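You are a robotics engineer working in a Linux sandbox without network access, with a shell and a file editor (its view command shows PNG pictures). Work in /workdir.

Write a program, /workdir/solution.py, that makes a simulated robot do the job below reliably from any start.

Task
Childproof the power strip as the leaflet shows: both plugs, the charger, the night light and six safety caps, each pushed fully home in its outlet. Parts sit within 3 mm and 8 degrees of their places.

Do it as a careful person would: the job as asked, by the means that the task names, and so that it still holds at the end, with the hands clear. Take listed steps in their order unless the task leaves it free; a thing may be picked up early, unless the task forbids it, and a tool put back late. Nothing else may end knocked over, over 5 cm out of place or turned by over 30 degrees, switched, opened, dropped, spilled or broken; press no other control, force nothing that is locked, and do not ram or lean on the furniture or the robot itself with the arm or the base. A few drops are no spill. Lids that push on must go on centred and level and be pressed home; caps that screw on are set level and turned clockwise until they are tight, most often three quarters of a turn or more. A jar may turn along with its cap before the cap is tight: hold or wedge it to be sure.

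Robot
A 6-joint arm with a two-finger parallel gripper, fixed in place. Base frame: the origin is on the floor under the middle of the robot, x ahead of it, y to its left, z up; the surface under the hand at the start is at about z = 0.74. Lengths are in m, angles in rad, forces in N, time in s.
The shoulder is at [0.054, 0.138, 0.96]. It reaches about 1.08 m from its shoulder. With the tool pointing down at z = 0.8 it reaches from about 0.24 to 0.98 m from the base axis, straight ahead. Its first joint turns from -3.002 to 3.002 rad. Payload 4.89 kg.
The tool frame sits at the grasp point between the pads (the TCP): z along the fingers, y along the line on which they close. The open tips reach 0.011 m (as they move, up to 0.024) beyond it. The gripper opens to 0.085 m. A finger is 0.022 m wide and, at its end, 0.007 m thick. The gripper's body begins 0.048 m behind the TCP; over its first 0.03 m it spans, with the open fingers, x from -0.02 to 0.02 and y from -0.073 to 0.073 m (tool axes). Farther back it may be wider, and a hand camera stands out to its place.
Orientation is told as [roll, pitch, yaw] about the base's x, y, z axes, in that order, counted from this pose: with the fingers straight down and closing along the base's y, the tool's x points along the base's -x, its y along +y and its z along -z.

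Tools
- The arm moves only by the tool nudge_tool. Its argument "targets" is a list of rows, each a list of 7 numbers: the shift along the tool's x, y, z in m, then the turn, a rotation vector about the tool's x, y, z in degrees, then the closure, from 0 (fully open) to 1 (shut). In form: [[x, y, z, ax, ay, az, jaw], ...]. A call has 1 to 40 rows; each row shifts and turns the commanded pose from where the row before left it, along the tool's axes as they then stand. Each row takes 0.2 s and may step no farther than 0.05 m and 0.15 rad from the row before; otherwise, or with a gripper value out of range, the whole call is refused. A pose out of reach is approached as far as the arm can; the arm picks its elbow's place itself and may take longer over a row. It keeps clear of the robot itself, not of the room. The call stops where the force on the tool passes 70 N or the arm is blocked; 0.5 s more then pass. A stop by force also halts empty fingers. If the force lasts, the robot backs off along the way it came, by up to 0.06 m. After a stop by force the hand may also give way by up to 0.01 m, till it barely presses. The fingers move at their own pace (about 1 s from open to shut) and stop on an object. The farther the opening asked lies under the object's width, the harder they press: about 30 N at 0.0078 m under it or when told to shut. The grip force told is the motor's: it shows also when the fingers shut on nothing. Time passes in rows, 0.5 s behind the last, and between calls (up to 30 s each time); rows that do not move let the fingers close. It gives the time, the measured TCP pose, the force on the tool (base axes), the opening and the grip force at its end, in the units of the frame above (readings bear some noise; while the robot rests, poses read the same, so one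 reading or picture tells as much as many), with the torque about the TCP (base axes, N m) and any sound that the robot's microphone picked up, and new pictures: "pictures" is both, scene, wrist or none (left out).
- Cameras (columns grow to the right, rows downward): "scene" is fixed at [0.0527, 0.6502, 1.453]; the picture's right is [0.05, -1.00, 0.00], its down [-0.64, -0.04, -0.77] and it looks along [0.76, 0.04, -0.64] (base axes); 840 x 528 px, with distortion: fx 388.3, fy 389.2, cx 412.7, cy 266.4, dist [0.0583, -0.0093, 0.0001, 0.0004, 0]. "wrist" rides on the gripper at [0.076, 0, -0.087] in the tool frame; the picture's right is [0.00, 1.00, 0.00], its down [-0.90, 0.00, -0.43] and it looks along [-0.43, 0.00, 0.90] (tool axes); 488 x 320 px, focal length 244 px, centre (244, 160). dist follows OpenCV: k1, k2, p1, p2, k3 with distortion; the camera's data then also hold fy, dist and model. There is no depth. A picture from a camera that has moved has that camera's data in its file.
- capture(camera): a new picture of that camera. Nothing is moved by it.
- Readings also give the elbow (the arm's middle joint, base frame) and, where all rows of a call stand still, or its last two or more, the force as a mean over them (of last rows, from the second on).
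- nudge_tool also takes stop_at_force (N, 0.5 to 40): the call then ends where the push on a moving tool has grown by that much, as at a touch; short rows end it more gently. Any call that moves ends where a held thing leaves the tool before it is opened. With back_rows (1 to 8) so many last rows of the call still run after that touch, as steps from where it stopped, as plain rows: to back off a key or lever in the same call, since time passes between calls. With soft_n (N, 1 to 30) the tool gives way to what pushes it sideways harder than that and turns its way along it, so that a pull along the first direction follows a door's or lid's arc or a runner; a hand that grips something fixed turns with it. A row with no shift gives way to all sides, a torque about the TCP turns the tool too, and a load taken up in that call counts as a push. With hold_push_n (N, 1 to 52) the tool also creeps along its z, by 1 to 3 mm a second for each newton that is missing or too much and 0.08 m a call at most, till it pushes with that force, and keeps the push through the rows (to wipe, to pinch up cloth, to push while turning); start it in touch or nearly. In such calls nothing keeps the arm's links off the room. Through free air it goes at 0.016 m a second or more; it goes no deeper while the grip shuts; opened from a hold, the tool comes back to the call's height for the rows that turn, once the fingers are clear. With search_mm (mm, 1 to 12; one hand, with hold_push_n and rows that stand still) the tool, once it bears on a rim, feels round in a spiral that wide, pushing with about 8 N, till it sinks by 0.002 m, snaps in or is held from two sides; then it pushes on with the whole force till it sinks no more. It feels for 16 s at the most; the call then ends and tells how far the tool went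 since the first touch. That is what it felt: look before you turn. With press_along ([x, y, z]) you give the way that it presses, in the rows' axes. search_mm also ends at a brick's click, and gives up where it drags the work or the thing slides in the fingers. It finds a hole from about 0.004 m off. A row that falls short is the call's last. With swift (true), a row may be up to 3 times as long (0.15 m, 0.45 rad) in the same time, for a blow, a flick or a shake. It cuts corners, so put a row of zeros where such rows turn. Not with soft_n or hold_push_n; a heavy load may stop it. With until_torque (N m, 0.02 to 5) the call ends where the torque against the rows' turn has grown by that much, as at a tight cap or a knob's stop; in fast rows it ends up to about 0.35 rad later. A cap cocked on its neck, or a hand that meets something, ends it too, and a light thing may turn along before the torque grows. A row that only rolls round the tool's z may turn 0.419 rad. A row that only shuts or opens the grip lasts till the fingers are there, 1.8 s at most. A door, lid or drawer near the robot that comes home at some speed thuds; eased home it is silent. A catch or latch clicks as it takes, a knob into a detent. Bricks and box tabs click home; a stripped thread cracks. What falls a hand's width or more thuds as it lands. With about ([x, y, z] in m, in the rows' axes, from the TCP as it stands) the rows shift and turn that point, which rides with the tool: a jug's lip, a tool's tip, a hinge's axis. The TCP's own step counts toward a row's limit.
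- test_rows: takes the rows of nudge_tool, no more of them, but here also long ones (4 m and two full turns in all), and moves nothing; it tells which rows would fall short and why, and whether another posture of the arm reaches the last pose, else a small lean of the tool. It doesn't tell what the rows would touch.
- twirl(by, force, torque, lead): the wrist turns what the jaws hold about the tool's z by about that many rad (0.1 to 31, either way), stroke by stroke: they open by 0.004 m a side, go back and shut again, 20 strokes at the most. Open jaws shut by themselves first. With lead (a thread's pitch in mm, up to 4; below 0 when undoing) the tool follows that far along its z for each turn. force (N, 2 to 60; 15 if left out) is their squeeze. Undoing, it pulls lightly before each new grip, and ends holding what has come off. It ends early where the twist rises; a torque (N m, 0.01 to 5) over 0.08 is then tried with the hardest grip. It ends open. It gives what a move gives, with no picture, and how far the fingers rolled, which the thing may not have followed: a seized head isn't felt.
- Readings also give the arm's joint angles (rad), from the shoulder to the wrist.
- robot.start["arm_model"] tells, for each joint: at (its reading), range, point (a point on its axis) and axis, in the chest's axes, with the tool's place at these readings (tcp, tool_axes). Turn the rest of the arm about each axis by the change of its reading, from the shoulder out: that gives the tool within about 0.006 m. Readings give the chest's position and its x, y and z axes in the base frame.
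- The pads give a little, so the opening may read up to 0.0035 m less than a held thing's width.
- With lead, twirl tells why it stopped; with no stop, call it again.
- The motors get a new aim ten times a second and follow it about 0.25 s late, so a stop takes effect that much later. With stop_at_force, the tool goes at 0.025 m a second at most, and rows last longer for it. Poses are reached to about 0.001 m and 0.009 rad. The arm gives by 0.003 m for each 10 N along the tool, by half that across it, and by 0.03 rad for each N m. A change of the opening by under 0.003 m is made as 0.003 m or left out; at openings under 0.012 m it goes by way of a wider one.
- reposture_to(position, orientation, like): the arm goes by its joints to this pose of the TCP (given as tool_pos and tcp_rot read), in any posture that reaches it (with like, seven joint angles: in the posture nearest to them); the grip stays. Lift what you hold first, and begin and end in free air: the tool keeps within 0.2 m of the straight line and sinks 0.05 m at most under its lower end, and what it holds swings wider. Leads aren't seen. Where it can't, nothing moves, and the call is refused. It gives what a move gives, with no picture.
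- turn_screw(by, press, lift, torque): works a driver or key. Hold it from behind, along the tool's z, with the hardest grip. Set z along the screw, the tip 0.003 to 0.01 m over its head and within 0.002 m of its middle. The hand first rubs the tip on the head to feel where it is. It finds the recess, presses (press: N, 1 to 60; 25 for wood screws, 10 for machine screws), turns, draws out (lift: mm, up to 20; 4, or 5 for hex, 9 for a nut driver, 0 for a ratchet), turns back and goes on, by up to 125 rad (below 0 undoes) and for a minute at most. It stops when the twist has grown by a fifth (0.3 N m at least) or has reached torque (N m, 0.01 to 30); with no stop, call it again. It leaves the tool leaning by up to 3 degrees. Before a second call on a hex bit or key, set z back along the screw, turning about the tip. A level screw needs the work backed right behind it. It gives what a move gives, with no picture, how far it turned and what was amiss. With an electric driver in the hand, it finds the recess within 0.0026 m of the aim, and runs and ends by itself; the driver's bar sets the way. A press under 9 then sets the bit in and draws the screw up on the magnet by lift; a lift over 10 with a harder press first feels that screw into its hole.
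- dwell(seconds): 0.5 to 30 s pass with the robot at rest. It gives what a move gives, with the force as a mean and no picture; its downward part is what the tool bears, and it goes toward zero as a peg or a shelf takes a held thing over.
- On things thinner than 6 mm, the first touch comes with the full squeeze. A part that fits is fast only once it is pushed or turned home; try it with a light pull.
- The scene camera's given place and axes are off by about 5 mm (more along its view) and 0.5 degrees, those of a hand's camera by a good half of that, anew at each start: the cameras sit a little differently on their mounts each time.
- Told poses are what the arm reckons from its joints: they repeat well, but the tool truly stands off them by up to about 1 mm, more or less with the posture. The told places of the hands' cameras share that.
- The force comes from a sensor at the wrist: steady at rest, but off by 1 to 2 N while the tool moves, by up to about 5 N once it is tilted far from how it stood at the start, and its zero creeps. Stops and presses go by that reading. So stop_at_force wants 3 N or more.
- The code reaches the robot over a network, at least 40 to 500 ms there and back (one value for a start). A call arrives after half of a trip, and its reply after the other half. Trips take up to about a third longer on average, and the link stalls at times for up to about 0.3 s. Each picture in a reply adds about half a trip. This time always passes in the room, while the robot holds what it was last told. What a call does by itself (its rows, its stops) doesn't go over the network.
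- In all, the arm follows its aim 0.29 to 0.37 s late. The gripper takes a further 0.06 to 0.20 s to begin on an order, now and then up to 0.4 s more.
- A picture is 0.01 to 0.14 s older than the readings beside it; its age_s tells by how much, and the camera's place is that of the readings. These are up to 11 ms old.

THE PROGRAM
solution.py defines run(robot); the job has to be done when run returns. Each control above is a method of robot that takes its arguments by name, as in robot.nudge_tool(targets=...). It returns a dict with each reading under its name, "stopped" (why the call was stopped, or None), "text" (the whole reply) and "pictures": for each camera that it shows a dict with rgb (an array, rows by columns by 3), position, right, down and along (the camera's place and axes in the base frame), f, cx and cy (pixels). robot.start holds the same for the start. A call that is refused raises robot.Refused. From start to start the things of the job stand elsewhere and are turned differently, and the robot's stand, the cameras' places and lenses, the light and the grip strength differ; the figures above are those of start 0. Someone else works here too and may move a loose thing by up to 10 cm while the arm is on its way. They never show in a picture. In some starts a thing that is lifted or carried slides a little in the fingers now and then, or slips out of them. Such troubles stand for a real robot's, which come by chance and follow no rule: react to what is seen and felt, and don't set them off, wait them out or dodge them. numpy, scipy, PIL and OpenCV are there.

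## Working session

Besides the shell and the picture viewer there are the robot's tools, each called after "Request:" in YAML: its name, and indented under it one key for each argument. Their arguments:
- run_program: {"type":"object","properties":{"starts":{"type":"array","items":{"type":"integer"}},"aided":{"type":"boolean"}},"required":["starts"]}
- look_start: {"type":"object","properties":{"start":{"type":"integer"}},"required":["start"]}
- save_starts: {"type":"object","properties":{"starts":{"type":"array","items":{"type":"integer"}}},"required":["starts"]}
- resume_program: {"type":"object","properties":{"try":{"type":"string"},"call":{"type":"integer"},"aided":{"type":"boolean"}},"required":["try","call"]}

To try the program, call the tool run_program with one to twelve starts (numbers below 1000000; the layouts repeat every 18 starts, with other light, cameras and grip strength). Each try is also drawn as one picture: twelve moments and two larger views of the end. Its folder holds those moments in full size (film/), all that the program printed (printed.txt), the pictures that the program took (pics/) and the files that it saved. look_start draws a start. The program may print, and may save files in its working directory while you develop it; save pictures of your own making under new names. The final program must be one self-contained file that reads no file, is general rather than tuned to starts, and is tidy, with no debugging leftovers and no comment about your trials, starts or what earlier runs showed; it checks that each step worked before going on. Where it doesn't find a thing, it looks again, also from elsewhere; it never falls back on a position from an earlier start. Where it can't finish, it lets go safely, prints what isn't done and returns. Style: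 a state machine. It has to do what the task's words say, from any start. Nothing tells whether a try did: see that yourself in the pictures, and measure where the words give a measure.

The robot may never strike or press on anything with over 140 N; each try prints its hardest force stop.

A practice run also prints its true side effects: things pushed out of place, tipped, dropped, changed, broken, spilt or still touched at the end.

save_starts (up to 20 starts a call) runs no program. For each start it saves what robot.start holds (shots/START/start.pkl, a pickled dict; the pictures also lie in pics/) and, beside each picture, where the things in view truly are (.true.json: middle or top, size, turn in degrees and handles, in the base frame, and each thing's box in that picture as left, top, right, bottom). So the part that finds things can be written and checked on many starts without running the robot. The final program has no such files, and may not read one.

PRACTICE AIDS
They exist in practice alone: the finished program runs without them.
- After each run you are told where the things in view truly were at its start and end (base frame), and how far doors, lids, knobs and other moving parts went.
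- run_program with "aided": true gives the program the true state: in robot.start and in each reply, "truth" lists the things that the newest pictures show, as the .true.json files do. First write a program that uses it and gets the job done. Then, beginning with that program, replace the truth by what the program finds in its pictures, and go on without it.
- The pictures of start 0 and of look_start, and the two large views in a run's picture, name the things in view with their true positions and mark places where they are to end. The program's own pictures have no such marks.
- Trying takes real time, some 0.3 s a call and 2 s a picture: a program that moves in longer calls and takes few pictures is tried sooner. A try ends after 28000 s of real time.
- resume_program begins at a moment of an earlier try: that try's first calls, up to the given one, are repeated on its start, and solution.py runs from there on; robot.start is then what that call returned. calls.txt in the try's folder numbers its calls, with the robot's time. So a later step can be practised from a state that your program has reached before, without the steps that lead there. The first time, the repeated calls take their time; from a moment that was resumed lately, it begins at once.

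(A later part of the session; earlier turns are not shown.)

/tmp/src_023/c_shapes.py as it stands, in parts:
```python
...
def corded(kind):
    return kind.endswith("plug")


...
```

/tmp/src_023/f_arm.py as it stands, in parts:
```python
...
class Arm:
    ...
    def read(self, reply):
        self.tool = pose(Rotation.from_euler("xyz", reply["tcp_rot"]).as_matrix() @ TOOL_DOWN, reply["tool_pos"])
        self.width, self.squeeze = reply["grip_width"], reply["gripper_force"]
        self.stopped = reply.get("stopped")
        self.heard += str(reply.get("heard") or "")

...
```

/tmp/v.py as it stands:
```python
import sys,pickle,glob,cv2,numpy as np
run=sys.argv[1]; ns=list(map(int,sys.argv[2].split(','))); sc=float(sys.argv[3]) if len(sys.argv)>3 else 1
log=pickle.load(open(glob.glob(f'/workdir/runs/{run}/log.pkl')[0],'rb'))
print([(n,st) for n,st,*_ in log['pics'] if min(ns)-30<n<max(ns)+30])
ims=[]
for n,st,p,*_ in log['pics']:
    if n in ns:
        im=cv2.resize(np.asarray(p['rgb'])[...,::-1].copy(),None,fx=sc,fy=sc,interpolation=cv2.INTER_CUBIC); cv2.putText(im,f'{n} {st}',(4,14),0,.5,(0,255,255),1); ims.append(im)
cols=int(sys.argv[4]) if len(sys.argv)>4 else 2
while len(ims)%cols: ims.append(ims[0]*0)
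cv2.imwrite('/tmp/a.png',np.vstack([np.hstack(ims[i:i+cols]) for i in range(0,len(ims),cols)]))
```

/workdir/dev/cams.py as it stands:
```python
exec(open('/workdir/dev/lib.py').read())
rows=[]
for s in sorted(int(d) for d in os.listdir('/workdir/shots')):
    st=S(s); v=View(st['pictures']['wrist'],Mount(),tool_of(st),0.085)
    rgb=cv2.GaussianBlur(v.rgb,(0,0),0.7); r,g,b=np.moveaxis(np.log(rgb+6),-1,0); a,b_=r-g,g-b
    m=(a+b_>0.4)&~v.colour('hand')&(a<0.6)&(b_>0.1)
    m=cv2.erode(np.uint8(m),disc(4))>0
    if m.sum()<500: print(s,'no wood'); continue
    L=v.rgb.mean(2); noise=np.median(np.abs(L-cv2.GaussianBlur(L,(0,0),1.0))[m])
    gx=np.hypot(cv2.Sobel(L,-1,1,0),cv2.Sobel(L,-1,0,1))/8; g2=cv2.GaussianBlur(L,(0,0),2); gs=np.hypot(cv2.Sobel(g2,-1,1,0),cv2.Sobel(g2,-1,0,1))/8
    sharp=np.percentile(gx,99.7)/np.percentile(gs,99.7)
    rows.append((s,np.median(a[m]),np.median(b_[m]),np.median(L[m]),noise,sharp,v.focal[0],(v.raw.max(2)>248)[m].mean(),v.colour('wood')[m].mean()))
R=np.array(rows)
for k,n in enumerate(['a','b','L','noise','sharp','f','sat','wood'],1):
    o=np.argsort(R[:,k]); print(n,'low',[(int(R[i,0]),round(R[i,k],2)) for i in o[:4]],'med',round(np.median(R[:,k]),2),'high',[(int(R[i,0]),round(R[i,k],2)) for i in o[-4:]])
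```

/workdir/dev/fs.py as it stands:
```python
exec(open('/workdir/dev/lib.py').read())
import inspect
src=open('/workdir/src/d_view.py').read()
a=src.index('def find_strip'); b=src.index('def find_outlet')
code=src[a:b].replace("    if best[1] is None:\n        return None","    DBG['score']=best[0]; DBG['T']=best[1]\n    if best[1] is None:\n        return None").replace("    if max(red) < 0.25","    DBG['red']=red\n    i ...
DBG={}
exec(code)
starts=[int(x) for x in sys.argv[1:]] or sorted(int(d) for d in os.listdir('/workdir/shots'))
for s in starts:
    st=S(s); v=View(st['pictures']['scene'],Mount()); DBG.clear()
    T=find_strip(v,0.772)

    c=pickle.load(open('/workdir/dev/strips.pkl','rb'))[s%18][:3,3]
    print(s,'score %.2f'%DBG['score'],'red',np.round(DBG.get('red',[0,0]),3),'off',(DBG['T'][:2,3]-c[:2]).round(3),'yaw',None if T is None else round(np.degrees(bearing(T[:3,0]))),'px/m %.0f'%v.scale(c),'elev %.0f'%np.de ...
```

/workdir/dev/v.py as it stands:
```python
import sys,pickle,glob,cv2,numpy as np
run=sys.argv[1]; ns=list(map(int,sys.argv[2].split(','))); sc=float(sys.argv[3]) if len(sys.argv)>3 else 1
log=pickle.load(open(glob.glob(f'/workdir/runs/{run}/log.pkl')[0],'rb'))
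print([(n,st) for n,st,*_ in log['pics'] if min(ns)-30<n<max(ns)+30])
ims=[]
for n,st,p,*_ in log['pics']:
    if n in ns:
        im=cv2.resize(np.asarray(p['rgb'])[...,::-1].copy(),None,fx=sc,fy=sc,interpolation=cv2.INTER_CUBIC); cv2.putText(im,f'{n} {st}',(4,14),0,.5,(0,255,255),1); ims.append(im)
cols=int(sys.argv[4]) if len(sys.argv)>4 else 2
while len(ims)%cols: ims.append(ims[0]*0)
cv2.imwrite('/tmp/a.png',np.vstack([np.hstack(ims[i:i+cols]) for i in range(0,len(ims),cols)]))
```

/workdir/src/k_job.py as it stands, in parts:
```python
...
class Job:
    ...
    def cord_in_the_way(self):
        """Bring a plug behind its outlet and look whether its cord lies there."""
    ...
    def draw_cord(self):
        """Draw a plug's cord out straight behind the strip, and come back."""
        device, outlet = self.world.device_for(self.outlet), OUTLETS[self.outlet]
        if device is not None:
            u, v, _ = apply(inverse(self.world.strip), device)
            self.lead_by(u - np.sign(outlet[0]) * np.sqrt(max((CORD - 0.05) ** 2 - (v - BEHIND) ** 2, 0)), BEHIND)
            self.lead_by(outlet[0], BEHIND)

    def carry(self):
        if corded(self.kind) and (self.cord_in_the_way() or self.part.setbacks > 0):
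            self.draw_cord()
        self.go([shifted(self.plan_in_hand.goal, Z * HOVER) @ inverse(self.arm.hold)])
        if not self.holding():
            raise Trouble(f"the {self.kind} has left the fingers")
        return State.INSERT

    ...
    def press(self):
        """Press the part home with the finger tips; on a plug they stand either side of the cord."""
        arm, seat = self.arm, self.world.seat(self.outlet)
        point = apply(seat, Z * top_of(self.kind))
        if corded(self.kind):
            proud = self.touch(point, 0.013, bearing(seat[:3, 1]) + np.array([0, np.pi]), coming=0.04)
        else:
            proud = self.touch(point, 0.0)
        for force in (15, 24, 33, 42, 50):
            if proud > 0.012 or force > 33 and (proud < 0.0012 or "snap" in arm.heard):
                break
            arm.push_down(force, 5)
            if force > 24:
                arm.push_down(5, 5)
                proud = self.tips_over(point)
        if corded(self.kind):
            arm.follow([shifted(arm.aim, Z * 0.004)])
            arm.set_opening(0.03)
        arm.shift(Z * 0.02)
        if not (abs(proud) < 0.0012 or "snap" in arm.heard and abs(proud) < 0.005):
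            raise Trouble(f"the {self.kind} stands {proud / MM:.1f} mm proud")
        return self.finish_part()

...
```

```bash
cd /workdir && python3 dev/v.py 029_start59 278,280,323,325,352,355,363,374,431 1.1 3 && cp /tmp/a.png /tmp/b.png; python3 dev/mont.py /tmp/a.png 1 1 shots/169/pics/000_scene.png; cat src/i_grips.py
```

```text
[(262, 'locate'), (264, 'locate'), (267, 'pick'), (278, 'right'), (280, 'carry'), (293, 'look_round'), (295, 'look_round'), (297, 'look_round'), (299, 'look_round'), (301, 'look_round'), (303, 'look_round'), (305, 'look_round'), (307, 'look_round'), (309, 'locate'), (311, 'locate'), (323, 'right'), (325, 'carry'), (353, 'look_round'), (355, 'look_round'), (357, 'look_round'), (359, 'look_round'), (361, 'locate'), (363, 'locate'), (366, 'pick'), (374, 'carry'), (392, 'look_round'), (394, 'look_round'), (396, 'look_round'), (398, 'look_round'), (400, 'search'), (402, 'search'), (404, 'search'), (406, 'search'), (408, 'search'), (410, 'search'), (412, 'search'), (414, 'locate'), (416, 'locate'), (429, 'right'), (431, 'carry'), (445, 'locate'), (447, 'locate'), (450, 'pick'), (460, 'right')]


# ------------------------------------------------------------------------------------------------- grips

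BACK_OFF = 0.03  # the hand comes to a grip, and leaves it, this far along its fingers
SPARE = 0.014  # the jaws come this much wider than the part
CORD = 0.52  # a plug goes this far from its device without pulling at it
BEND = 10 * DEG  # a cord that is bent farther than this turns its plug once it is let go
LEAN = 18 * DEG  # a plug is righted until the fingers stand at this angle to it
TIGHT = 0.0003  # the least gap between the hand and the things round it
HOVER = 0.03  # a part is carried to this height over its seat


@dataclass
class Grip:
    """The tool's pose in the part's frame, the width held, the opening to come with and what the hold is worth."""
    tool: np.ndarray
    width: float
    opening: float
    merit: float
    square: bool = True


@dataclass
class Plan:
    """A grip and where it takes the part: into its seat, or to a place on the table that allows a better grip."""
    grip: Grip
    goal: np.ndarray
    final: bool
    upright: bool = True  # if not, the part has to be turned between the pads on its way
    rough: bool = False  # the part's pose is only a guess


def backed(tool, distance=BACK_OFF):
    return tool @ pose(p=-Z * distance)


@functools.lru_cache(maxsize=None)
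def holds_of(kind, axis, angle):
    """With the jaws closing along this axis of the part and the fingers at this angle to its z axis:
    the tool's axes, and for each good place of the finger tips that place, the width held and the merit."""
    y = np.eye(3)[axis]
    z = turn(y * angle * DEG) @ -Z
    R = np.array([np.cross(y, z), y, z]).T
    grid = plane_grid(pose(R[:, [0, 2, 1]], SHAPES[kind][0].centre), (-0.05, 0.05), (-0.05, 0.05), MM)
    half = np.zeros(grid.shape[:2], np.float32)
    for piece in SHAPES[kind]:
        outside = np.clip(piece.distance(grid + y * piece.centre[axis]) + piece.radius, 0, 1)
        reach = abs(piece.centre[axis]) + piece.half[axis] - piece.radius + np.sqrt(np.clip(piece.radius ** 2 - outside ** 2, 0, 1))
        half = np.maximum(half, np.float32(np.where(outside <= piece.radius, reach, 0)))
    pad = {"anchor": (11, 30), "borderType": cv2.BORDER_CONSTANT}
    held = cv2.dilate(half, np.ones((31, 23), np.uint8), **pad)
    passed = cv2.dilate(half, np.ones((103, 27), np.uint8), anchor=(13, 100))
    holds = []
    for level in {abs(piece.centre[axis]) + piece.half[axis] for piece in SHAPES[kind] if piece.sharp}:
        touched = np.float32(half > level - 0.0013)
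        area, moment = (cv2.boxFilter(image, -1, (23, 31), normalize=False, **pad)
                        for image in (touched, touched * np.float32(grid[..., 1 - axis])))
        good = (np.abs(held - level) < 0.0003) & (passed < level + 0.0013) & (area > 30) & (level > 0.004)
        depth = (grid[good] - SHAPES[kind][0].centre) @ z
        merit = np.minimum(area[good] / 300, 1) + area[good] / 5000 - 40 * np.abs(moment[good] / area[good]) - 4 * np.abs(depth)
        holds.append(np.c_[grid[good], np.full(good.sum(), 2 * level), merit])
    return R, np.vstack(holds)


def grips_of(kind, floors, steepest=71 * DEG):
    """The best grips that keep the fingers off these floors: each the downward direction in the part's frame and a depth."""
    grips = []
    for axis, angle in itertools.product((0, 1), range(0, 360, 5)):
        y = np.eye(3)[axis]
        if any(down @ turn(y * angle * DEG) @ -Z < np.cos(steepest) or abs(down @ y) > 0.6 for down, _ in floors):
            continue
        R, holds = holds_of(kind, axis, angle)
        for down, depth in floors:
            lowest = holds[:, :3] @ down + 0.011 * abs(down @ R[:, 0]) + (holds[:, 3] / 2 + 0.012) * abs(down @ y)
            holds = holds[lowest < depth - 0.0025]
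        if len(holds):
            *tip, width, merit = holds[holds[:, 4].argmax()]
            tool = pose(R, tip - tip_depth(width) * R[:, 2])
            grips += [Grip(tool @ pose(turn(Z * flip)), width, width + SPARE, merit) for flip in (0, np.pi)]
    return grips


def floor_under(kind, T):
    down = -T[2, :3]
    return down, (corners_of(kind) @ down).max()


def skewed(kind, T, grips):
    """These grips turned about the vertical: enough to fetch a part which the hand can't meet squarely."""
    middle, result = SHAPES[kind][0].centre, []
    for grip, angle in itertools.product(grips, (-60, -45, -30, -15, 15, 30, 45, 60)):
        tool = turned(grip.tool, T[2, :3] * angle * DEG, middle)
        opening = 2 * np.abs((corners_of(kind) - middle) @ tool[:3, 1]).max() + 0.01
        result.append(Grip(tool, grip.width, min(opening, Arm.OPEN), grip.merit - 0.6 - abs(angle) / 40, False))
    return result


def squared(hold, grip, kind):
    """The part's pose in the tool frame once the pads have squared and centred it."""
    middle = apply(hold, SHAPES[kind][0].centre)
    hold = turned(hold, np.cross(hold[:3, :3] @ grip.tool[:3, 1], Y), middle)
    return shifted(hold, -Y * middle[1])


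def lean_of(tool):
    """The angle between the fingers and the z axis of the frame that the tool's pose is given in."""
    return np.arccos(np.clip(-tool[..., 2, 2], -1, 1))


def blade_corner(grip):
    """The corner of the blades' tips on the side that the hand leans to, in the part's frame."""
    return np.array([0, -np.sign(grip.tool[1, 2]) * 0.0032, -BLADE * MM])


def pivoted(kind, grip, lean):
    """The tool's poses in the part's frame as the part turns between the pads, until it has this angle to the fingers."""
    body, tools = SHAPES[kind][0], [grip.tool]
    side = body.centre + body.half * np.array(list(itertools.product([0], *2 * [np.linspace(-0.85, 0.85, 21)])))
    step = unit(np.cross(Z, grip.tool[:3, 2])) * (lean_of(grip.tool) - lean) / 16
    for _ in range(16):
        x, _, z = apply(inverse(tools[-1]), side).T
        pinched = soft(np.minimum(0.011 - np.abs(x), tip_depth(grip.width) - z) / MM) + 1e-6
        tools.append(turned(tools[-1], step, np.average(side, 0, pinched)))
    return tools


class Planner:
    """Chooses how to take a part to its outlet."""

    def __init__(self, world, part, outlet, here):
        self.world, self.part, self.kind, self.space = world, part, part.kind, world.space(without=part)
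        self.seats = [turned(world.seat(outlet), Z * angle) for angle in (0, np.pi)]
        self.outlet, self.here, self.margin = outlet, here, 0.0
        self.device = world.device_for(outlet) if corded(part.kind) else None

    def strain(self, tools, opening, leave):
        """The cost of these tool poses and of the poses that the hand leaves them by; infinite where it can't be."""
        tools = np.asarray(tools)
        away = tools @ pose(p=-Z * BACK_OFF) if leave == "back" else pose(p=Z * HOVER) @ tools
        checks = [(tools, opening), (away, opening)] + [(tools, opening - SPARE)] * (leave == "up")
        room, gap = np.min([self.space.clearance(*check) for check in checks], 0)
        cost = 0.4 * (lean_of(tools) / (45 * DEG)) ** 2
        cost += 60 * np.clip(0.008 - gap, 0, 1) + 4 * np.clip(0.1 - room, 0, 1)
        return np.where((room > 0.005) & (gap > (self.margin if leave == "back" else TIGHT)), cost, np.inf)

    def strains(self, grips, T, leave="back"):
        """The cost of each grip on the part at this pose."""
        cost, openings = np.zeros(len(grips)), np.round([grip.opening for grip in grips], 3)
        for opening in set(openings):
            cost[openings == opening] = self.strain([T @ g.tool for g, o in zip(grips, openings) if o == opening], opening, leave)
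        return cost

    def travel(self, A, B):
        return 0.04 * np.abs(self.space.kinematics.solve(A)[0] - self.space.kinematics.solve(B)[0]).max(1)

    def haul(self, A, B):
        """The cost of carrying the part between these tool poses; a wrist that goes the long way round loops a cord."""
        cost = self.travel(A, B)
        return cost + 5 * (corded(self.kind) & (cost > 0.04 * np.pi))

    def finals(self, T):
        """Grips that can set the part into its outlet after it lay as at T: cost, grip and seat, the best first."""
        grips = [grip for rise in (0.0, 0.011) for grip in grips_of(self.kind, [floor_under(self.kind, T), (-Z, -rise)])]
        options = [(cost - grip.merit, grip, seat) for seat in self.seats
                   for cost, grip in zip(1.5 * self.strains(grips, seat, "up"), grips) if np.isfinite(cost)]
        return sorted(options, key=lambda option: option[0])

    def direct(self, upright):
        """Plans that go to the outlet in one grip, with their costs."""
        T = self.part.pose
        finals = self.finals(T) if upright else self.levers(T)
        picks = self.strains([grip for _, grip, _ in finals], T)
        return [(cost + pick + self.travel(T @ grip.tool, self.here)[0] + self.haul(T @ grip.tool, seat @ grip.tool)[0],
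                 Plan(grip, seat, True, upright)) for (cost, grip, seat), pick in zip(finals, picks) if np.isfinite(pick)]

    def righting(self, grip):
        """How to turn a plug upright in this grip by pushing its blades against the strip's back wall.

        Gives the cost, the tool's poses along that stroke, the grip that it leaves and the seat; None if there is no room.
        """
        strip, tools, options = self.world.strip, pivoted(self.kind, grip, LEAN), []
        seat = max(self.seats, key=lambda seat: (seat @ grip.tool)[:3, 2] @ strip[:3, 1])
        righted, turning = replace(grip, tool=tools[-1]), lean_of(grip.tool) - LEAN
        give = 0.002 + 0.004 * turning
        for along, first, last in itertools.product((1, 0.75, 0.5, 0.25), (0.55, 0.8), (0, 8 * DEG)):
            stroke = []
            for s, tool in zip(np.linspace(0, 1, len(tools)), tools):
                T = turned(seat, -strip[:3, 0] * (last + (1 - s) * first * turning))
                wall = apply(strip, [along * OUTLETS[self.outlet][0], STRIP_BODY.half[1] - s * give, 0.003 * s - 0.012])
                stroke.append(shifted(T, wall - apply(T, blade_corner(grip))) @ tool)
            options.append((self.strain(stroke[::4], grip.opening, "up").mean() + 0.3 * (1 - along + first) - last, stroke))
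        cost, stroke = min(options, key=lambda option: option[0])
        cost += self.strains([righted], seat, "up")[0]
        return (cost, stroke, righted, seat) if np.isfinite(cost) else None

    def levers(self, T):
        """Grips in which a plug that lay as at T can be righted in the camera's sight: cost, grip and seat, the best first."""
        grips = grips_of(self.kind, [floor_under(self.kind, T), (-Z, -0.007)], 91 * DEG) if corded(self.kind) else []
        options = [(self.righting(grip), grip) for grip in grips if grip.tool[2, 0] < -0.55 and abs(grip.tool[0, 1]) > 0.9]
        return sorted([(way[0] + lean_of(grip.tool) - grip.merit, grip, way[3]) for way, grip in options if way], key=lambda option: option[0])

    def spots(self):
        """Free places on the table, the nearest first; a plug stays within its cord's reach."""
        world = self.world
        points = world.grid()[::7, ::7][world.room[::7, ::7] > 0.035]
        points = points[self.space.distance(points[:, None] + Z * 0.015, 0.03) > 0.025]
        if self.device is not None:
            points = points[np.linalg.norm(points - self.device, axis=1) < CORD]
        radius = np.linalg.norm((points - world.kinematics.origin)[:, :2], axis=1)
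        return points[np.argsort(np.linalg.norm(points - self.part.place, axis=1) + 3 * np.clip(radius - 0.85, 0, 1))][:144]

    def stagings(self, moves, places, finals):
        """For each of these first grips, the best of these places (24 headings at each spot) to take a final grip at."""
        T, found, points = self.part.pose, [], places[:, :3, 3]
        then = np.min([cost + self.strain(places @ grip.tool, grip.opening, "back") for cost, grip, _ in finals]
                      or [np.full(len(places), 2.0)], 0).reshape(-1, 24)
        then = (then + 0.4 * np.isinf([np.roll(then, 1, 1), np.roll(then, -1, 1)]).sum(0)).ravel()
        then += 2 * np.linalg.norm(points - T[:3, 3], axis=1)
        for tried in self.part.tried:
            then += 1.5 * (np.linalg.norm(points - tried, axis=1) < 0.04)
        if self.device is not None:
            cord = self.device - points
            then += 5 * np.clip(np.arccos(np.sum(unit(cord) * places[:, :3, 2], 1)) - BEND, 0, 3)
            then += 1.2 * (self.space.distance(points[:, None] + np.linspace(0, 0.7, 15)[:, None] * cord[:, None]) < 0.005)
        for pick, grip in moves:
            tools = places @ grip.tool
            cost = pick + then + self.strain(tools, grip.opening, "back") + 3 * self.haul(tools, T @ grip.tool)
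            found += [(cost[i], Plan(grip, places[i], False)) for i in np.argsort(cost)[:2] if np.isfinite(cost[i])]
        return found

    def restings(self, rest, moves, finals):
        """Plans that leave the part in this rest at one of the nearest spots that will do; for a plug, at any spot."""
        plans, spots = [], self.spots()
        for first in range(0, len(spots), 12):
            places = np.array([shifted(turned(rest, Z * yaw * DEG, (0, 0, 0)), spot)
                               for spot in spots[first:first + 12] for yaw in range(0, 360, 15)])
            plans += self.stagings(moves, places, finals)
            if plans and self.device is None:
                break
        return plans

    def staged(self, square):
        """Plans that first set the part down elsewhere or otherwise, with their costs."""
        T, plans = self.part.pose, []
        rests = [rest @ pose(turn(Z * a)) for rest, rise in rests_of(self.kind) if rise > 0.0005 or self.kind == "cap" and rest[2, 2] > 0.99
                 for a in ((0, np.pi) if abs(rest[2, 2]) < 0.99 else (0,))]
        for rest in rests:
            grips = grips_of(self.kind, [floor_under(self.kind, T), floor_under(self.kind, rest)])
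            if not square:
                grips = skewed(self.kind, T, grips) if rest[2, :3] @ T[2, :3] > 0.98 else []
            picks = self.strains(grips, T) - [grip.merit for grip in grips] + 0.5 * (rest[2, 2] > 0.99)
            moves = [(picks[i], grips[i]) for i in np.argsort(picks)[:8] if np.isfinite(picks[i])]
            finals = {}
            for option in (self.levers(rest) or self.finals(rest)) if moves else ():
                finals.setdefault(tuple(np.round(option[1].tool[:3, :3], 2).ravel()), option)
            finals = list(finals.values())[:16]
            if moves and (finals or rest[2, 2] > T[2, 2] + 0.3):
                plans += self.restings(rest, moves, finals)
        return plans

    def rough(self):
        """Plans for a part whose pose is only guessed: wide jaws come down round it and take it to a free place."""
        place, level = self.part.place, float(self.world.support(self.part.place))
        rest, _ = max(rests_of(self.kind), key=lambda rest: rest[1])
        if self.device is not None:
            rest = turned(rest, Z * (bearing(self.device - place) - bearing(rest[:3, 2])), (0, 0, 0))
        T = self.part.pose = shifted(rest, np.r_[(place - apply(rest, SHAPES[self.kind][0].centre))[:2], level])
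        span, grips = 2 * np.linalg.norm(SHAPES[self.kind][0].half), []
        for yaw, pitch, rise in itertools.product(np.arange(24) * 15 * DEG, np.arange(-3, 4) * 15 * DEG, (3, 8, 12, 16, 20, 26)):
            tool = pose(tool_axes(yaw, pitch), place)
            tool = tool @ pose(p=Z * (level + rise * MM - lowest_tip(tool, 0.0)[2]) / tool[2, 2])
            merit = -0.06 * rise - 0.3 * min(self.part.setbacks, 3) * abs(np.sin(yaw - self.part.setbacks))
            grips += [Grip(inverse(T) @ tool, 0.0075, min(span + spare, Arm.OPEN), merit + 30 * spare, False) for spare in (0.008, 0.028)]
        shut = np.min([self.space.clearance([T @ grip.tool for grip in grips], width)[1] for width in (0.0, 0.02, 0.04)], 0)
        picks = np.where(shut > TIGHT, self.strains(grips, T) - [grip.merit for grip in grips], np.inf)
        moves = [(picks[i], grips[i]) for i in np.argsort(picks)[:8] if np.isfinite(picks[i])]
        return [(cost, replace(plan, rough=True)) for cost, plan in self.restings(rest, moves, [])]

    def workable(self, plan):
        """Whether there are ways to the grip and on to the goal."""
        grip, start = plan.grip, self.part.pose @ plan.grip.tool
        load = apply(inverse(grip.tool), corners_of(self.kind))
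        end = plan.goal @ grip.tool if plan.upright else self.righting(grip)[1][0]
        return bool(self.world.space().way(self.here, backed(start), grip.opening)
                    and self.space.way(start, shifted(end, Z * HOVER), grip.width, load))

    def first_workable(self, makers, skip):
        """The best workable plan of the first maker that has one, but for so many that are skipped."""
        for self.margin in (0.002 + 0.001 * min(self.part.setbacks, 3), TIGHT):
            for make in makers:
                plans = [plan for _, plan in sorted(make(), key=lambda option: option[0])]
                workable = list(itertools.islice(filter(self.workable, plans[:12]), skip + 1))
                if workable:
                    return workable[-1]
        return None

    def choose(self):
        """The best plan, or a roomier or later one if the part has let the robot down; None if there is none."""
        makers = [functools.partial(make, plain) for make in (self.direct, self.staged) for plain in (True, False)]
        exact = self.part.pose is not None and self.first_workable(makers, self.part.setbacks // 2)
        return exact or self.first_workable([self.rough], 0)
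```

View /tmp/a.png

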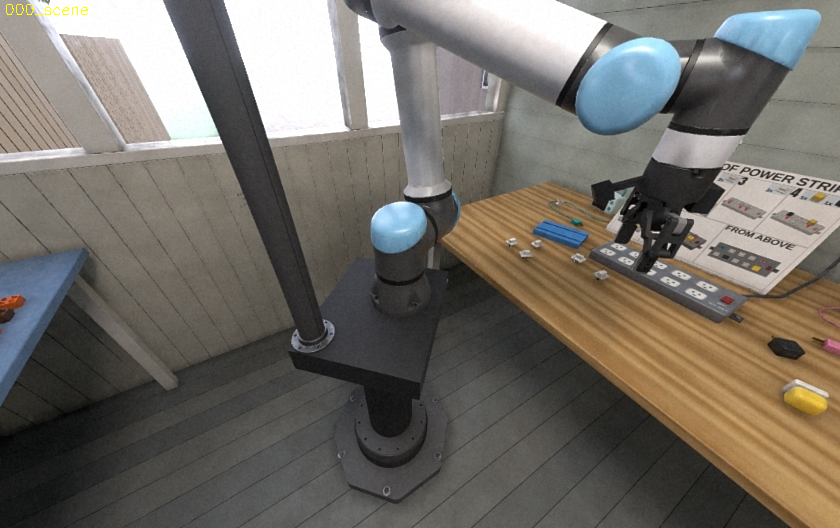

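View /tmp/b.png

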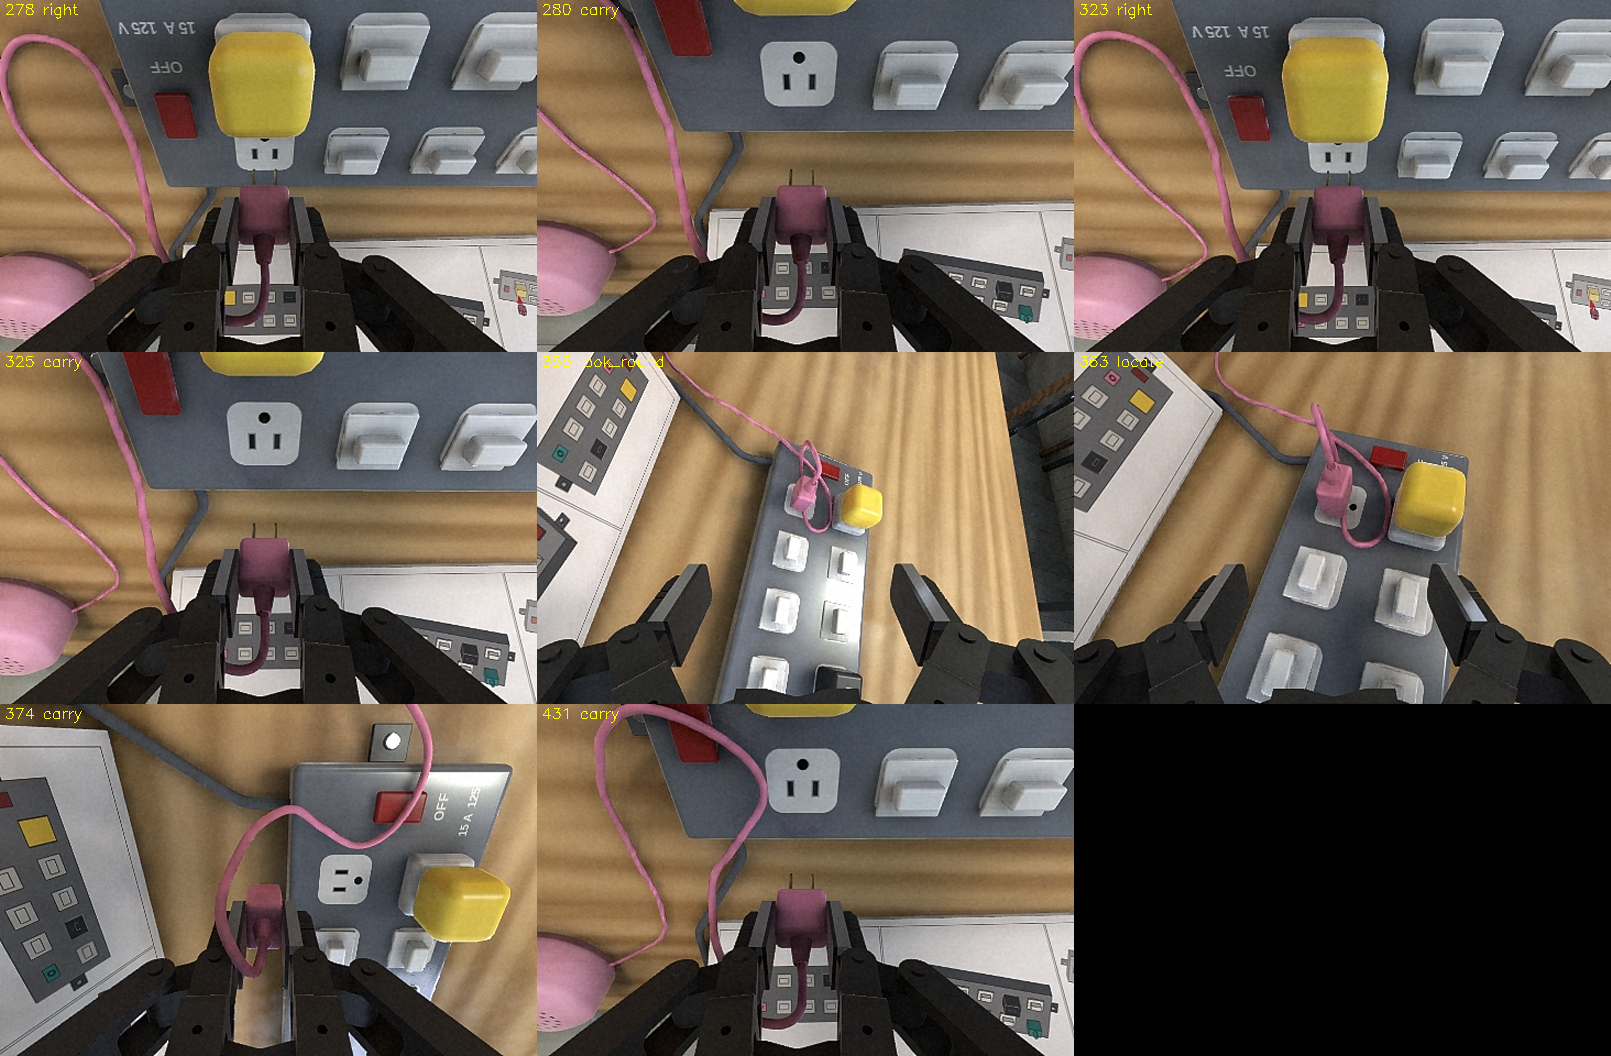

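```bash
cd /workdir && python3 - <<'EOF'
p='/workdir/src/k_job.py'; s=open(p).read()
s=s.replace('''        if corded(self.kind) and (self.cord_in_the_way() or self.part.setbacks > 0):
            self.draw_cord()
''','''        if corded(self.kind):
            if self.part.setbacks % 3 == 2:
                self.draw_cord()
            for _ in range(3):
                if not self.cord_in_the_way():
                    break
                self.draw_cord()
''')
open(p,'w').write(s)
EOF
./mk.sh dev/dbg.py
```

```text
2003 solution.py
```

Request:
run_program:
  starts: [169,68,57,114,171,120,108,116,119,135,101,138]
  aided: true

```text
start 169: the program ran to its end; ended at 719 s after 369 calls; force stops 0; side effects: none; picture: runs/034_start169/film.png
truly, at the start (base frame, m): safety cap middle [0.431, 0.414, 0.755], turned -135.0 degrees; safety cap middle [0.55, 0.358, 0.755], turned -40.0 degrees; safety cap middle [0.596, 0.281, 0.755], turned 38.0 degrees; safety cap middle [0.39, 0.341, 0.755], turned 17.0 degrees; safety cap middle [0.557, 0.798, 0.754], turned 90.0 degrees; safety cap middle [0.348, 0.406, 0.755], turned -141.0 degrees; phone charger middle [0.904, 0.116, 0.754], turned -5.0 degrees; night light middle [0.854, -0.017, 0.758], turned -31.0 degrees; baby monitor plug middle [0.595, 0.63, 0.749], turned -153.0 degrees; sound machine plug middle [1.007, 0.145, 0.749], turned 57.0 degrees
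truly, at the end (base frame, m): safety cap middle [0.797, 0.319, 0.771], turned 135.0 degrees; safety cap middle [0.757, 0.359, 0.771], turned -44.0 degrees; safety cap middle [0.718, 0.398, 0.771], turned -45.0 degrees; safety cap middle [0.637, 0.397, 0.771], turned -44.0 degrees; safety cap middle [0.756, 0.278, 0.771], turned -45.0 degrees; safety cap middle [0.716, 0.318, 0.771], turned 135.0 degrees; phone charger middle [0.677, 0.358, 0.781], turned -45.0 degrees; night light middle [0.795, 0.239, 0.787], turned 135.0 degrees; baby monitor plug middle [0.678, 0.438, 0.784], turned 135.0 degrees; sound machine plug middle [0.836, 0.279, 0.784], turned 135.0 degrees; cap holder middle [0.52, 0.524, 0.75], turned -29.0 degrees
#369 All ten outlets are filled as the leaflet shows.
SETBACKS 0 stagings 2 snaps 10

start 68: the program ran to its end; ended at 760 s after 382 calls; force stops 0; side effects: none; picture: runs/034_start68/film.png
truly, at the start (base frame, m): safety cap middle [0.422, 0.369, 0.755], turned 40.0 degrees; safety cap middle [0.508, 0.362, 0.755], turned 2.0 degrees; safety cap middle [0.658, 0.257, 0.755], turned 167.0 degrees; safety cap middle [0.69, 0.539, 0.755], turned 125.0 degrees; safety cap middle [0.596, 0.683, 0.755], turned 83.0 degrees; safety cap middle [0.335, 0.528, 0.755], turned 171.0 degrees; phone charger middle [0.829, 0.097, 0.754], turned -4.0 degrees; night light middle [0.956, 0.038, 0.758], turned -48.0 degrees; baby monitor plug middle [0.597, 0.604, 0.749], turned -131.0 degrees; sound machine plug middle [1.047, 0.253, 0.749], turned 27.0 degrees; cap holder middle [0.527, 0.543, 0.75], turned -40.0 degrees; baby monitor cord middle [0.572, 0.726, 0.743]
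truly, at the end (base frame, m): safety cap middle [0.637, 0.397, 0.771], turned -45.0 degrees; safety cap middle [0.797, 0.319, 0.771], turned -45.0 degrees; safety cap middle [0.757, 0.359, 0.771], turned 135.0 degrees; safety cap middle [0.718, 0.398, 0.771], turned 135.0 degrees; safety cap middle [0.716, 0.318, 0.771], turned 135.0 degrees; safety cap middle [0.756, 0.278, 0.771], turned 135.0 degrees; phone charger middle [0.677, 0.357, 0.781], turned 135.0 degrees; night light middle [0.795, 0.238, 0.787], turned 135.0 degrees; baby monitor plug middle [0.678, 0.438, 0.784], turned 135.0 degrees; sound machine plug middle [0.836, 0.28, 0.784], turned 135.0 degrees
#382 All ten outlets are filled as the leaflet shows.
SETBACKS 0 stagings 2 snaps 10

start 57: the program ran to its end; ended at 706 s after 340 calls; force stops 0; side effects: none; picture: runs/034_start57/film.png
truly, at the start (base frame, m): safety cap middle [0.483, 0.42, 0.755], turned 107.0 degrees; safety cap middle [0.895, 0.493, 0.755], turned 149.0 degrees; safety cap middle [0.804, 0.582, 0.755], turned -49.0 degrees; safety cap middle [0.451, 0.63, 0.755], turned 29.0 degrees; safety cap middle [0.684, 0.413, 0.755], turned -138.0 degrees; safety cap middle [0.669, 0.621, 0.755], turned 138.0 degrees; phone charger middle [0.928, 0.207, 0.754], turned -45.0 degrees; night light middle [0.858, 0.129, 0.758], turned -82.0 degrees; baby monitor plug middle [0.726, 0.655, 0.749], turned -98.0 degrees; sound machine plug middle [1.058, 0.32, 0.749], turned 39.0 degrees
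truly, at the end (base frame, m): safety cap middle [0.787, 0.388, 0.771], turned 135.0 degrees; safety cap middle [0.788, 0.469, 0.771], turned 135.0 degrees; safety cap middle [0.868, 0.39, 0.771], turned -45.0 degrees; safety cap middle [0.827, 0.349, 0.771], turned -45.0 degrees; safety cap middle [0.828, 0.429, 0.771], turned -45.0 degrees; safety cap middle [0.708, 0.467, 0.771], turned 135.0 degrees; phone charger middle [0.748, 0.428, 0.781], turned 135.0 degrees; night light middle [0.866, 0.309, 0.787], turned 135.0 degrees; baby monitor plug middle [0.749, 0.509, 0.784], turned 135.0 degrees; sound machine plug middle [0.907, 0.35, 0.784], turned 136.0 degrees; cap holder middle [0.59, 0.59, 0.75], turned -45.0 degrees
#340 All ten outlets are filled as the leaflet shows.
SETBACKS 0 stagings 1 snaps 10

start 114: the program ran to its end; ended at 698 s after 339 calls; force stops 0; side effects: none; picture: runs/034_start114/film.png
truly, at the start (base frame, m): safety cap middle [0.387, 0.576, 0.755], turned 117.0 degrees; safety cap middle [0.707, 0.631, 0.755], turned 60.0 degrees; safety cap middle [0.452, 0.435, 0.755], turned -142.0 degrees; safety cap middle [0.596, 0.377, 0.755], turned 73.0 degrees; safety cap middle [0.763, 0.578, 0.755], turned 78.0 degrees; safety cap middle [0.346, 0.743, 0.755], turned -40.0 degrees; phone charger middle [0.839, 0.306, 0.754], turned -40.0 degrees; night light middle [0.759, 0.182, 0.758], turned -26.0 degrees; baby monitor plug middle [0.551, 0.754, 0.749], turned -141.0 degrees; sound machine plug middle [0.889, 0.369, 0.749], turned 38.0 degrees
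truly, at the end (base frame, m): safety cap middle [0.645, 0.459, 0.771], turned 135.0 degrees; safety cap middle [0.647, 0.54, 0.771], turned 135.0 degrees; safety cap middle [0.566, 0.538, 0.771], turned 135.0 degrees; safety cap middle [0.726, 0.461, 0.771], turned 135.0 degrees; safety cap middle [0.686, 0.5, 0.771], turned 135.0 degrees; safety cap middle [0.685, 0.42, 0.771], turned -45.0 degrees; phone charger middle [0.606, 0.499, 0.781], turned 135.0 degrees; night light middle [0.725, 0.38, 0.787], turned 135.0 degrees; baby monitor plug middle [0.607, 0.579, 0.784], turned 135.0 degrees; sound machine plug middle [0.766, 0.421, 0.784], turned 135.0 degrees; cap holder middle [0.459, 0.651, 0.75], turned -43.0 degrees
#339 All ten outlets are filled as the leaflet shows.
SETBACKS 0 stagings 0 snaps 10

start 171: the program ran to its end; ended at 804 s after 415 calls; force stops 0; side effects: none; picture: runs/034_start171/film.png
truly, at the start (base frame, m): safety cap middle [0.54, 0.754, 0.755], turned -170.0 degrees; safety cap middle [0.652, 0.395, 0.755], turned -131.0 degrees; safety cap middle [0.694, 0.359, 0.755], turned 2.0 degrees; safety cap middle [0.606, 0.68, 0.755], turned -53.0 degrees; safety cap middle [0.617, 0.471, 0.755], turned 118.0 degrees; safety cap middle [0.816, 0.572, 0.755], turned 142.0 degrees; phone charger middle [0.85, 0.228, 0.754], turned -24.0 degrees; night light middle [1.053, 0.226, 0.758], turned -75.0 degrees; baby monitor plug middle [0.617, 0.767, 0.749], turned -154.0 degrees; sound machine plug middle [1.005, 0.325, 0.749], turned 62.0 degrees; cap holder middle [0.493, 0.586, 0.75], turned -14.0 degrees
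truly, at the end (base frame, m): safety cap middle [0.756, 0.419, 0.771], turned 135.0 degrees; safety cap middle [0.757, 0.5, 0.771], turned -45.0 degrees; safety cap middle [0.797, 0.46, 0.771], turned -45.0 degrees; safety cap middle [0.716, 0.459, 0.771], turned -45.0 degrees; safety cap middle [0.637, 0.538, 0.771], turned 135.0 degrees; safety cap middle [0.718, 0.54, 0.771], turned 135.0 degrees; phone charger middle [0.677, 0.499, 0.781], turned 135.0 degrees; night light middle [0.796, 0.38, 0.787], turned 135.0 degrees; baby monitor plug middle [0.678, 0.579, 0.784], turned 135.0 degrees; sound machine plug middle [0.837, 0.421, 0.784], turned 135.0 degrees; cap holder middle [0.493, 0.586, 0.75], turned -14.0 degrees
#65 pick: the cap isn't where it was
#415 All ten outlets are filled as the leaflet shows.
SETBACKS 1 stagings 4 snaps 10

start 120: the program ran to its end; ended at 1011 s after 625 calls; force stops 0; side effects: none; picture: runs/034_start120/film.png
truly, at the start (base frame, m): safety cap middle [0.347, 0.468, 0.755], turned -160.0 degrees; safety cap middle [0.614, 0.675, 0.755], turned 35.0 degrees; safety cap middle [0.77, 0.516, 0.755], turned 69.0 degrees; safety cap middle [0.445, 0.494, 0.755], turned -129.0 degrees; safety cap middle [0.292, 0.747, 0.755], turned -88.0 degrees; safety cap middle [0.608, 0.366, 0.755], turned -143.0 degrees; phone charger middle [0.85, 0.284, 0.754], turned -8.0 degrees; night light middle [0.748, 0.206, 0.758], turned -76.0 degrees; baby monitor plug middle [0.527, 0.727, 0.749], turned -115.0 degrees; sound machine plug middle [0.907, 0.339, 0.749], turned 25.0 degrees
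truly, at the end (base frame, m): safety cap middle [0.646, 0.459, 0.771], turned 135.0 degrees; safety cap middle [0.726, 0.46, 0.771], turned -45.0 degrees; safety cap middle [0.647, 0.54, 0.771], turned 136.0 degrees; safety cap middle [0.566, 0.538, 0.771], turned -45.0 degrees; safety cap middle [0.685, 0.419, 0.771], turned -45.0 degrees; safety cap middle [0.687, 0.5, 0.771], turned 135.0 degrees; phone charger middle [0.606, 0.499, 0.781], turned 134.0 degrees; night light middle [0.725, 0.38, 0.787], turned 135.0 degrees; baby monitor plug middle [0.607, 0.579, 0.784], turned 135.0 degrees; sound machine plug middle [0.765, 0.421, 0.784], turned 135.0 degrees; cap holder middle [0.442, 0.671, 0.75], turned -49.0 degrees
#625 All ten outlets are filled as the leaflet shows.
SETBACKS 0 stagings 0 snaps 10

start 108: the program ran to its end; ended at 723 s after 363 calls; force stops 0; side effects: none; picture: runs/034_start108/film.png
truly, at the start (base frame, m): safety cap middle [0.411, 0.441, 0.755], turned -123.0 degrees; safety cap middle [0.638, 0.365, 0.755], turned -164.0 degrees; safety cap middle [0.6, 0.611, 0.755], turned 137.0 degrees; safety cap middle [0.593, 0.701, 0.755], turned -38.0 degrees; safety cap middle [0.774, 0.624, 0.755], turned -131.0 degrees; safety cap middle [0.544, 0.441, 0.755], turned 164.0 degrees; phone charger middle [0.784, 0.255, 0.754], turned -19.0 degrees; night light middle [0.832, 0.178, 0.758], turned -33.0 degrees; baby monitor plug middle [0.651, 0.736, 0.749], turned -138.0 degrees; sound machine plug middle [0.976, 0.351, 0.749], turned 51.0 degrees
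truly, at the end (base frame, m): safety cap middle [0.756, 0.419, 0.771], turned 136.0 degrees; safety cap middle [0.757, 0.5, 0.771], turned 135.0 degrees; safety cap middle [0.797, 0.46, 0.771], turned 135.0 degrees; safety cap middle [0.716, 0.459, 0.771], turned -45.0 degrees; safety cap middle [0.718, 0.54, 0.771], turned -45.0 degrees; safety cap middle [0.637, 0.538, 0.771], turned 136.0 degrees; phone charger middle [0.677, 0.499, 0.781], turned 135.0 degrees; night light middle [0.796, 0.38, 0.787], turned 135.0 degrees; baby monitor plug middle [0.678, 0.579, 0.784], turned 135.0 degrees; sound machine plug middle [0.837, 0.421, 0.784], turned 134.0 degrees; cap holder middle [0.484, 0.668, 0.75], turned -58.0 degrees
#363 All ten outlets are filled as the leaflet shows.
SETBACKS 0 stagings 2 snaps 10

start 116: the program ran to its end; ended at 715 s after 369 calls; force stops 0; side effects: none; picture: runs/034_start116/film.png
truly, at the start (base frame, m): safety cap middle [0.601, 0.6, 0.753], turned 106.0 degrees; safety cap middle [0.345, 0.661, 0.755], turned -153.0 degrees; safety cap middle [0.573, 0.371, 0.755], turned 141.0 degrees; safety cap middle [0.448, 0.533, 0.755], turned 23.0 degrees; safety cap middle [0.415, 0.432, 0.755], turned -141.0 degrees; safety cap middle [0.664, 0.381, 0.755], turned -88.0 degrees; phone charger middle [0.749, 0.24, 0.754], turned -40.0 degrees; night light middle [1.019, 0.261, 0.758], turned -69.0 degrees; baby monitor plug middle [0.582, 0.725, 0.749], turned -142.0 degrees; sound machine plug middle [0.962, 0.345, 0.749], turned 49.0 degrees
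truly, at the end (base frame, m): safety cap middle [0.717, 0.54, 0.771], turned 135.0 degrees; safety cap middle [0.756, 0.42, 0.771], turned 134.0 degrees; safety cap middle [0.797, 0.461, 0.771], turned 135.0 degrees; safety cap middle [0.637, 0.538, 0.771], turned -45.0 degrees; safety cap middle [0.716, 0.459, 0.771], turned 135.0 degrees; safety cap middle [0.757, 0.5, 0.771], turned -45.0 degrees; phone charger middle [0.677, 0.499, 0.781], turned 135.0 degrees; night light middle [0.795, 0.38, 0.787], turned 135.0 degrees; baby monitor plug middle [0.678, 0.579, 0.784], turned 135.0 degrees; sound machine plug middle [0.836, 0.421, 0.784], turned 135.0 degrees; cap holder middle [0.519, 0.661, 0.75], turned -45.0 degrees
#369 All ten outlets are filled as the leaflet shows.
SETBACKS 0 stagings 2 snaps 10

start 119: the program ran to its end; ended at 880 s after 436 calls; force stops 0; side effects: none; picture: runs/034_start119/film.png
truly, at the start (base frame, m): safety cap middle [0.514, 0.402, 0.755], turned -144.0 degrees; safety cap middle [0.61, 0.619, 0.755], turned -21.0 degrees; safety cap middle [0.233, 0.548, 0.755], turned 106.0 degrees; safety cap middle [0.282, 0.477, 0.755], turned 97.0 degrees; safety cap middle [0.738, 0.545, 0.755], turned 18.0 degrees; safety cap middle [0.635, 0.266, 0.755], turned -17.0 degrees; phone charger middle [0.703, 0.126, 0.754], turned -8.0 degrees; night light middle [0.968, 0.147, 0.758], turned -81.0 degrees; baby monitor plug middle [0.535, 0.682, 0.749], turned -152.0 degrees; sound machine plug middle [0.895, 0.277, 0.749], turned 23.0 degrees
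truly, at the end (base frame, m): safety cap middle [0.726, 0.39, 0.771], turned 135.0 degrees; safety cap middle [0.566, 0.467, 0.771], turned -45.0 degrees; safety cap middle [0.685, 0.349, 0.771], turned 135.0 degrees; safety cap middle [0.646, 0.388, 0.771], turned 135.0 degrees; safety cap middle [0.647, 0.469, 0.771], turned -45.0 degrees; safety cap middle [0.687, 0.429, 0.771], turned -45.0 degrees; phone charger middle [0.606, 0.428, 0.781], turned 135.0 degrees; night light middle [0.725, 0.309, 0.787], turned 135.0 degrees; baby monitor plug middle [0.608, 0.509, 0.784], turned 135.0 degrees; sound machine plug middle [0.766, 0.35, 0.784], turned 135.0 degrees; cap holder middle [0.436, 0.601, 0.75], turned -45.0 degrees
#306 press: the pink plug stands 8.4 mm proud
#334 insert: the pink plug's blades don't find the slots
#436 All ten outlets are filled as the leaflet shows.
SETBACKS 2 stagings 0 snaps 10

start 135: the program ran to its end; ended at 821 s after 402 calls; force stops 0; side effects: none; picture: runs/034_start135/film.png
truly, at the start (base frame, m): safety cap middle [0.539, 0.754, 0.755], turned -170.0 degrees; safety cap middle [0.651, 0.395, 0.755], turned -131.0 degrees; safety cap middle [0.694, 0.36, 0.755], turned 2.0 degrees; safety cap middle [0.606, 0.68, 0.755], turned -53.0 degrees; safety cap middle [0.617, 0.471, 0.755], turned 118.0 degrees; safety cap middle [0.816, 0.572, 0.755], turned 143.0 degrees; phone charger middle [0.85, 0.229, 0.754], turned -24.0 degrees; night light middle [1.053, 0.226, 0.758], turned -75.0 degrees; baby monitor plug middle [0.617, 0.767, 0.749], turned -154.0 degrees; sound machine plug middle [1.005, 0.325, 0.749], turned 62.0 degrees
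truly, at the end (base frame, m): safety cap middle [0.756, 0.42, 0.771], turned 135.0 degrees; safety cap middle [0.716, 0.459, 0.771], turned 135.0 degrees; safety cap middle [0.797, 0.461, 0.771], turned -45.0 degrees; safety cap middle [0.637, 0.538, 0.771], turned -45.0 degrees; safety cap middle [0.757, 0.5, 0.771], turned 135.0 degrees; safety cap middle [0.717, 0.54, 0.771], turned 135.0 degrees; phone charger middle [0.677, 0.499, 0.781], turned 135.0 degrees; night light middle [0.796, 0.38, 0.787], turned 135.0 degrees; baby monitor plug middle [0.678, 0.58, 0.784], turned 135.0 degrees; sound machine plug middle [0.837, 0.421, 0.784], turned 135.0 degrees; cap holder middle [0.493, 0.586, 0.75], turned -14.0 degrees
#402 All ten outlets are filled as the leaflet shows.
SETBACKS 0 stagings 4 snaps 10

start 101: the program ran to its end; ended at 729 s after 378 calls; force stops 0; side effects: none; picture: runs/034_start101/film.png
truly, at the start (base frame, m): safety cap middle [0.514, 0.402, 0.755], turned -144.0 degrees; safety cap middle [0.61, 0.619, 0.755], turned -21.0 degrees; safety cap middle [0.232, 0.549, 0.755], turned 106.0 degrees; safety cap middle [0.282, 0.478, 0.755], turned 97.0 degrees; safety cap middle [0.737, 0.545, 0.755], turned 18.0 degrees; safety cap middle [0.635, 0.267, 0.755], turned -17.0 degrees; phone charger middle [0.703, 0.126, 0.754], turned -8.0 degrees; night light middle [0.968, 0.147, 0.758], turned -81.0 degrees; baby monitor plug middle [0.534, 0.682, 0.749], turned -152.0 degrees; sound machine plug middle [0.895, 0.277, 0.749], turned 23.0 degrees
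truly, at the end (base frame, m): safety cap middle [0.647, 0.469, 0.771], turned 135.0 degrees; safety cap middle [0.726, 0.39, 0.771], turned -45.0 degrees; safety cap middle [0.685, 0.349, 0.771], turned 135.0 degrees; safety cap middle [0.645, 0.388, 0.771], turned 135.0 degrees; safety cap middle [0.566, 0.468, 0.771], turned 135.0 degrees; safety cap middle [0.686, 0.429, 0.771], turned -45.0 degrees; phone charger middle [0.606, 0.428, 0.781], turned 135.0 degrees; night light middle [0.725, 0.309, 0.787], turned 135.0 degrees; baby monitor plug middle [0.607, 0.509, 0.784], turned 135.0 degrees; sound machine plug middle [0.766, 0.35, 0.784], turned 135.0 degrees; cap holder middle [0.436, 0.601, 0.75], turned -45.0 degrees
#74 carry: a move fell short: stopped in row 8: the held thing left the tool; the commanded pose is now the measured one
#378 All ten outlets are filled as the leaflet shows.
SETBACKS 1 stagings 1 snaps 10

start 138: the program ran to its end; ended at 680 s after 332 calls; force stops 0; side effects: none; picture: runs/034_start138/film.png
truly, at the start (base frame, m): safety cap middle [0.347, 0.468, 0.755], turned -160.0 degrees; safety cap middle [0.614, 0.675, 0.755], turned 35.0 degrees; safety cap middle [0.77, 0.516, 0.755], turned 69.0 degrees; safety cap middle [0.445, 0.494, 0.755], turned -129.0 degrees; safety cap middle [0.292, 0.747, 0.755], turned -88.0 degrees; safety cap middle [0.608, 0.366, 0.755], turned -143.0 degrees; phone charger middle [0.85, 0.284, 0.754], turned -8.0 degrees; night light middle [0.748, 0.206, 0.758], turned -76.0 degrees; baby monitor plug middle [0.527, 0.727, 0.749], turned -115.0 degrees; sound machine plug middle [0.907, 0.339, 0.749], turned 25.0 degrees
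truly, at the end (base frame, m): safety cap middle [0.646, 0.459, 0.771], turned 135.0 degrees; safety cap middle [0.726, 0.46, 0.771], turned -45.0 degrees; safety cap middle [0.647, 0.54, 0.771], turned 135.0 degrees; safety cap middle [0.566, 0.538, 0.771], turned -45.0 degrees; safety cap middle [0.685, 0.419, 0.771], turned -45.0 degrees; safety cap middle [0.687, 0.5, 0.771], turned 135.0 degrees; phone charger middle [0.606, 0.499, 0.781], turned 135.0 degrees; night light middle [0.725, 0.38, 0.787], turned 135.0 degrees; baby monitor plug middle [0.607, 0.579, 0.784], turned 135.0 degrees; sound machine plug middle [0.765, 0.421, 0.784], turned 135.0 degrees; cap holder middle [0.442, 0.671, 0.75], turned -49.0 degrees
#332 All ten outlets are filled as the leaflet shows.
SETBACKS 0 stagings 0 snaps 10
```

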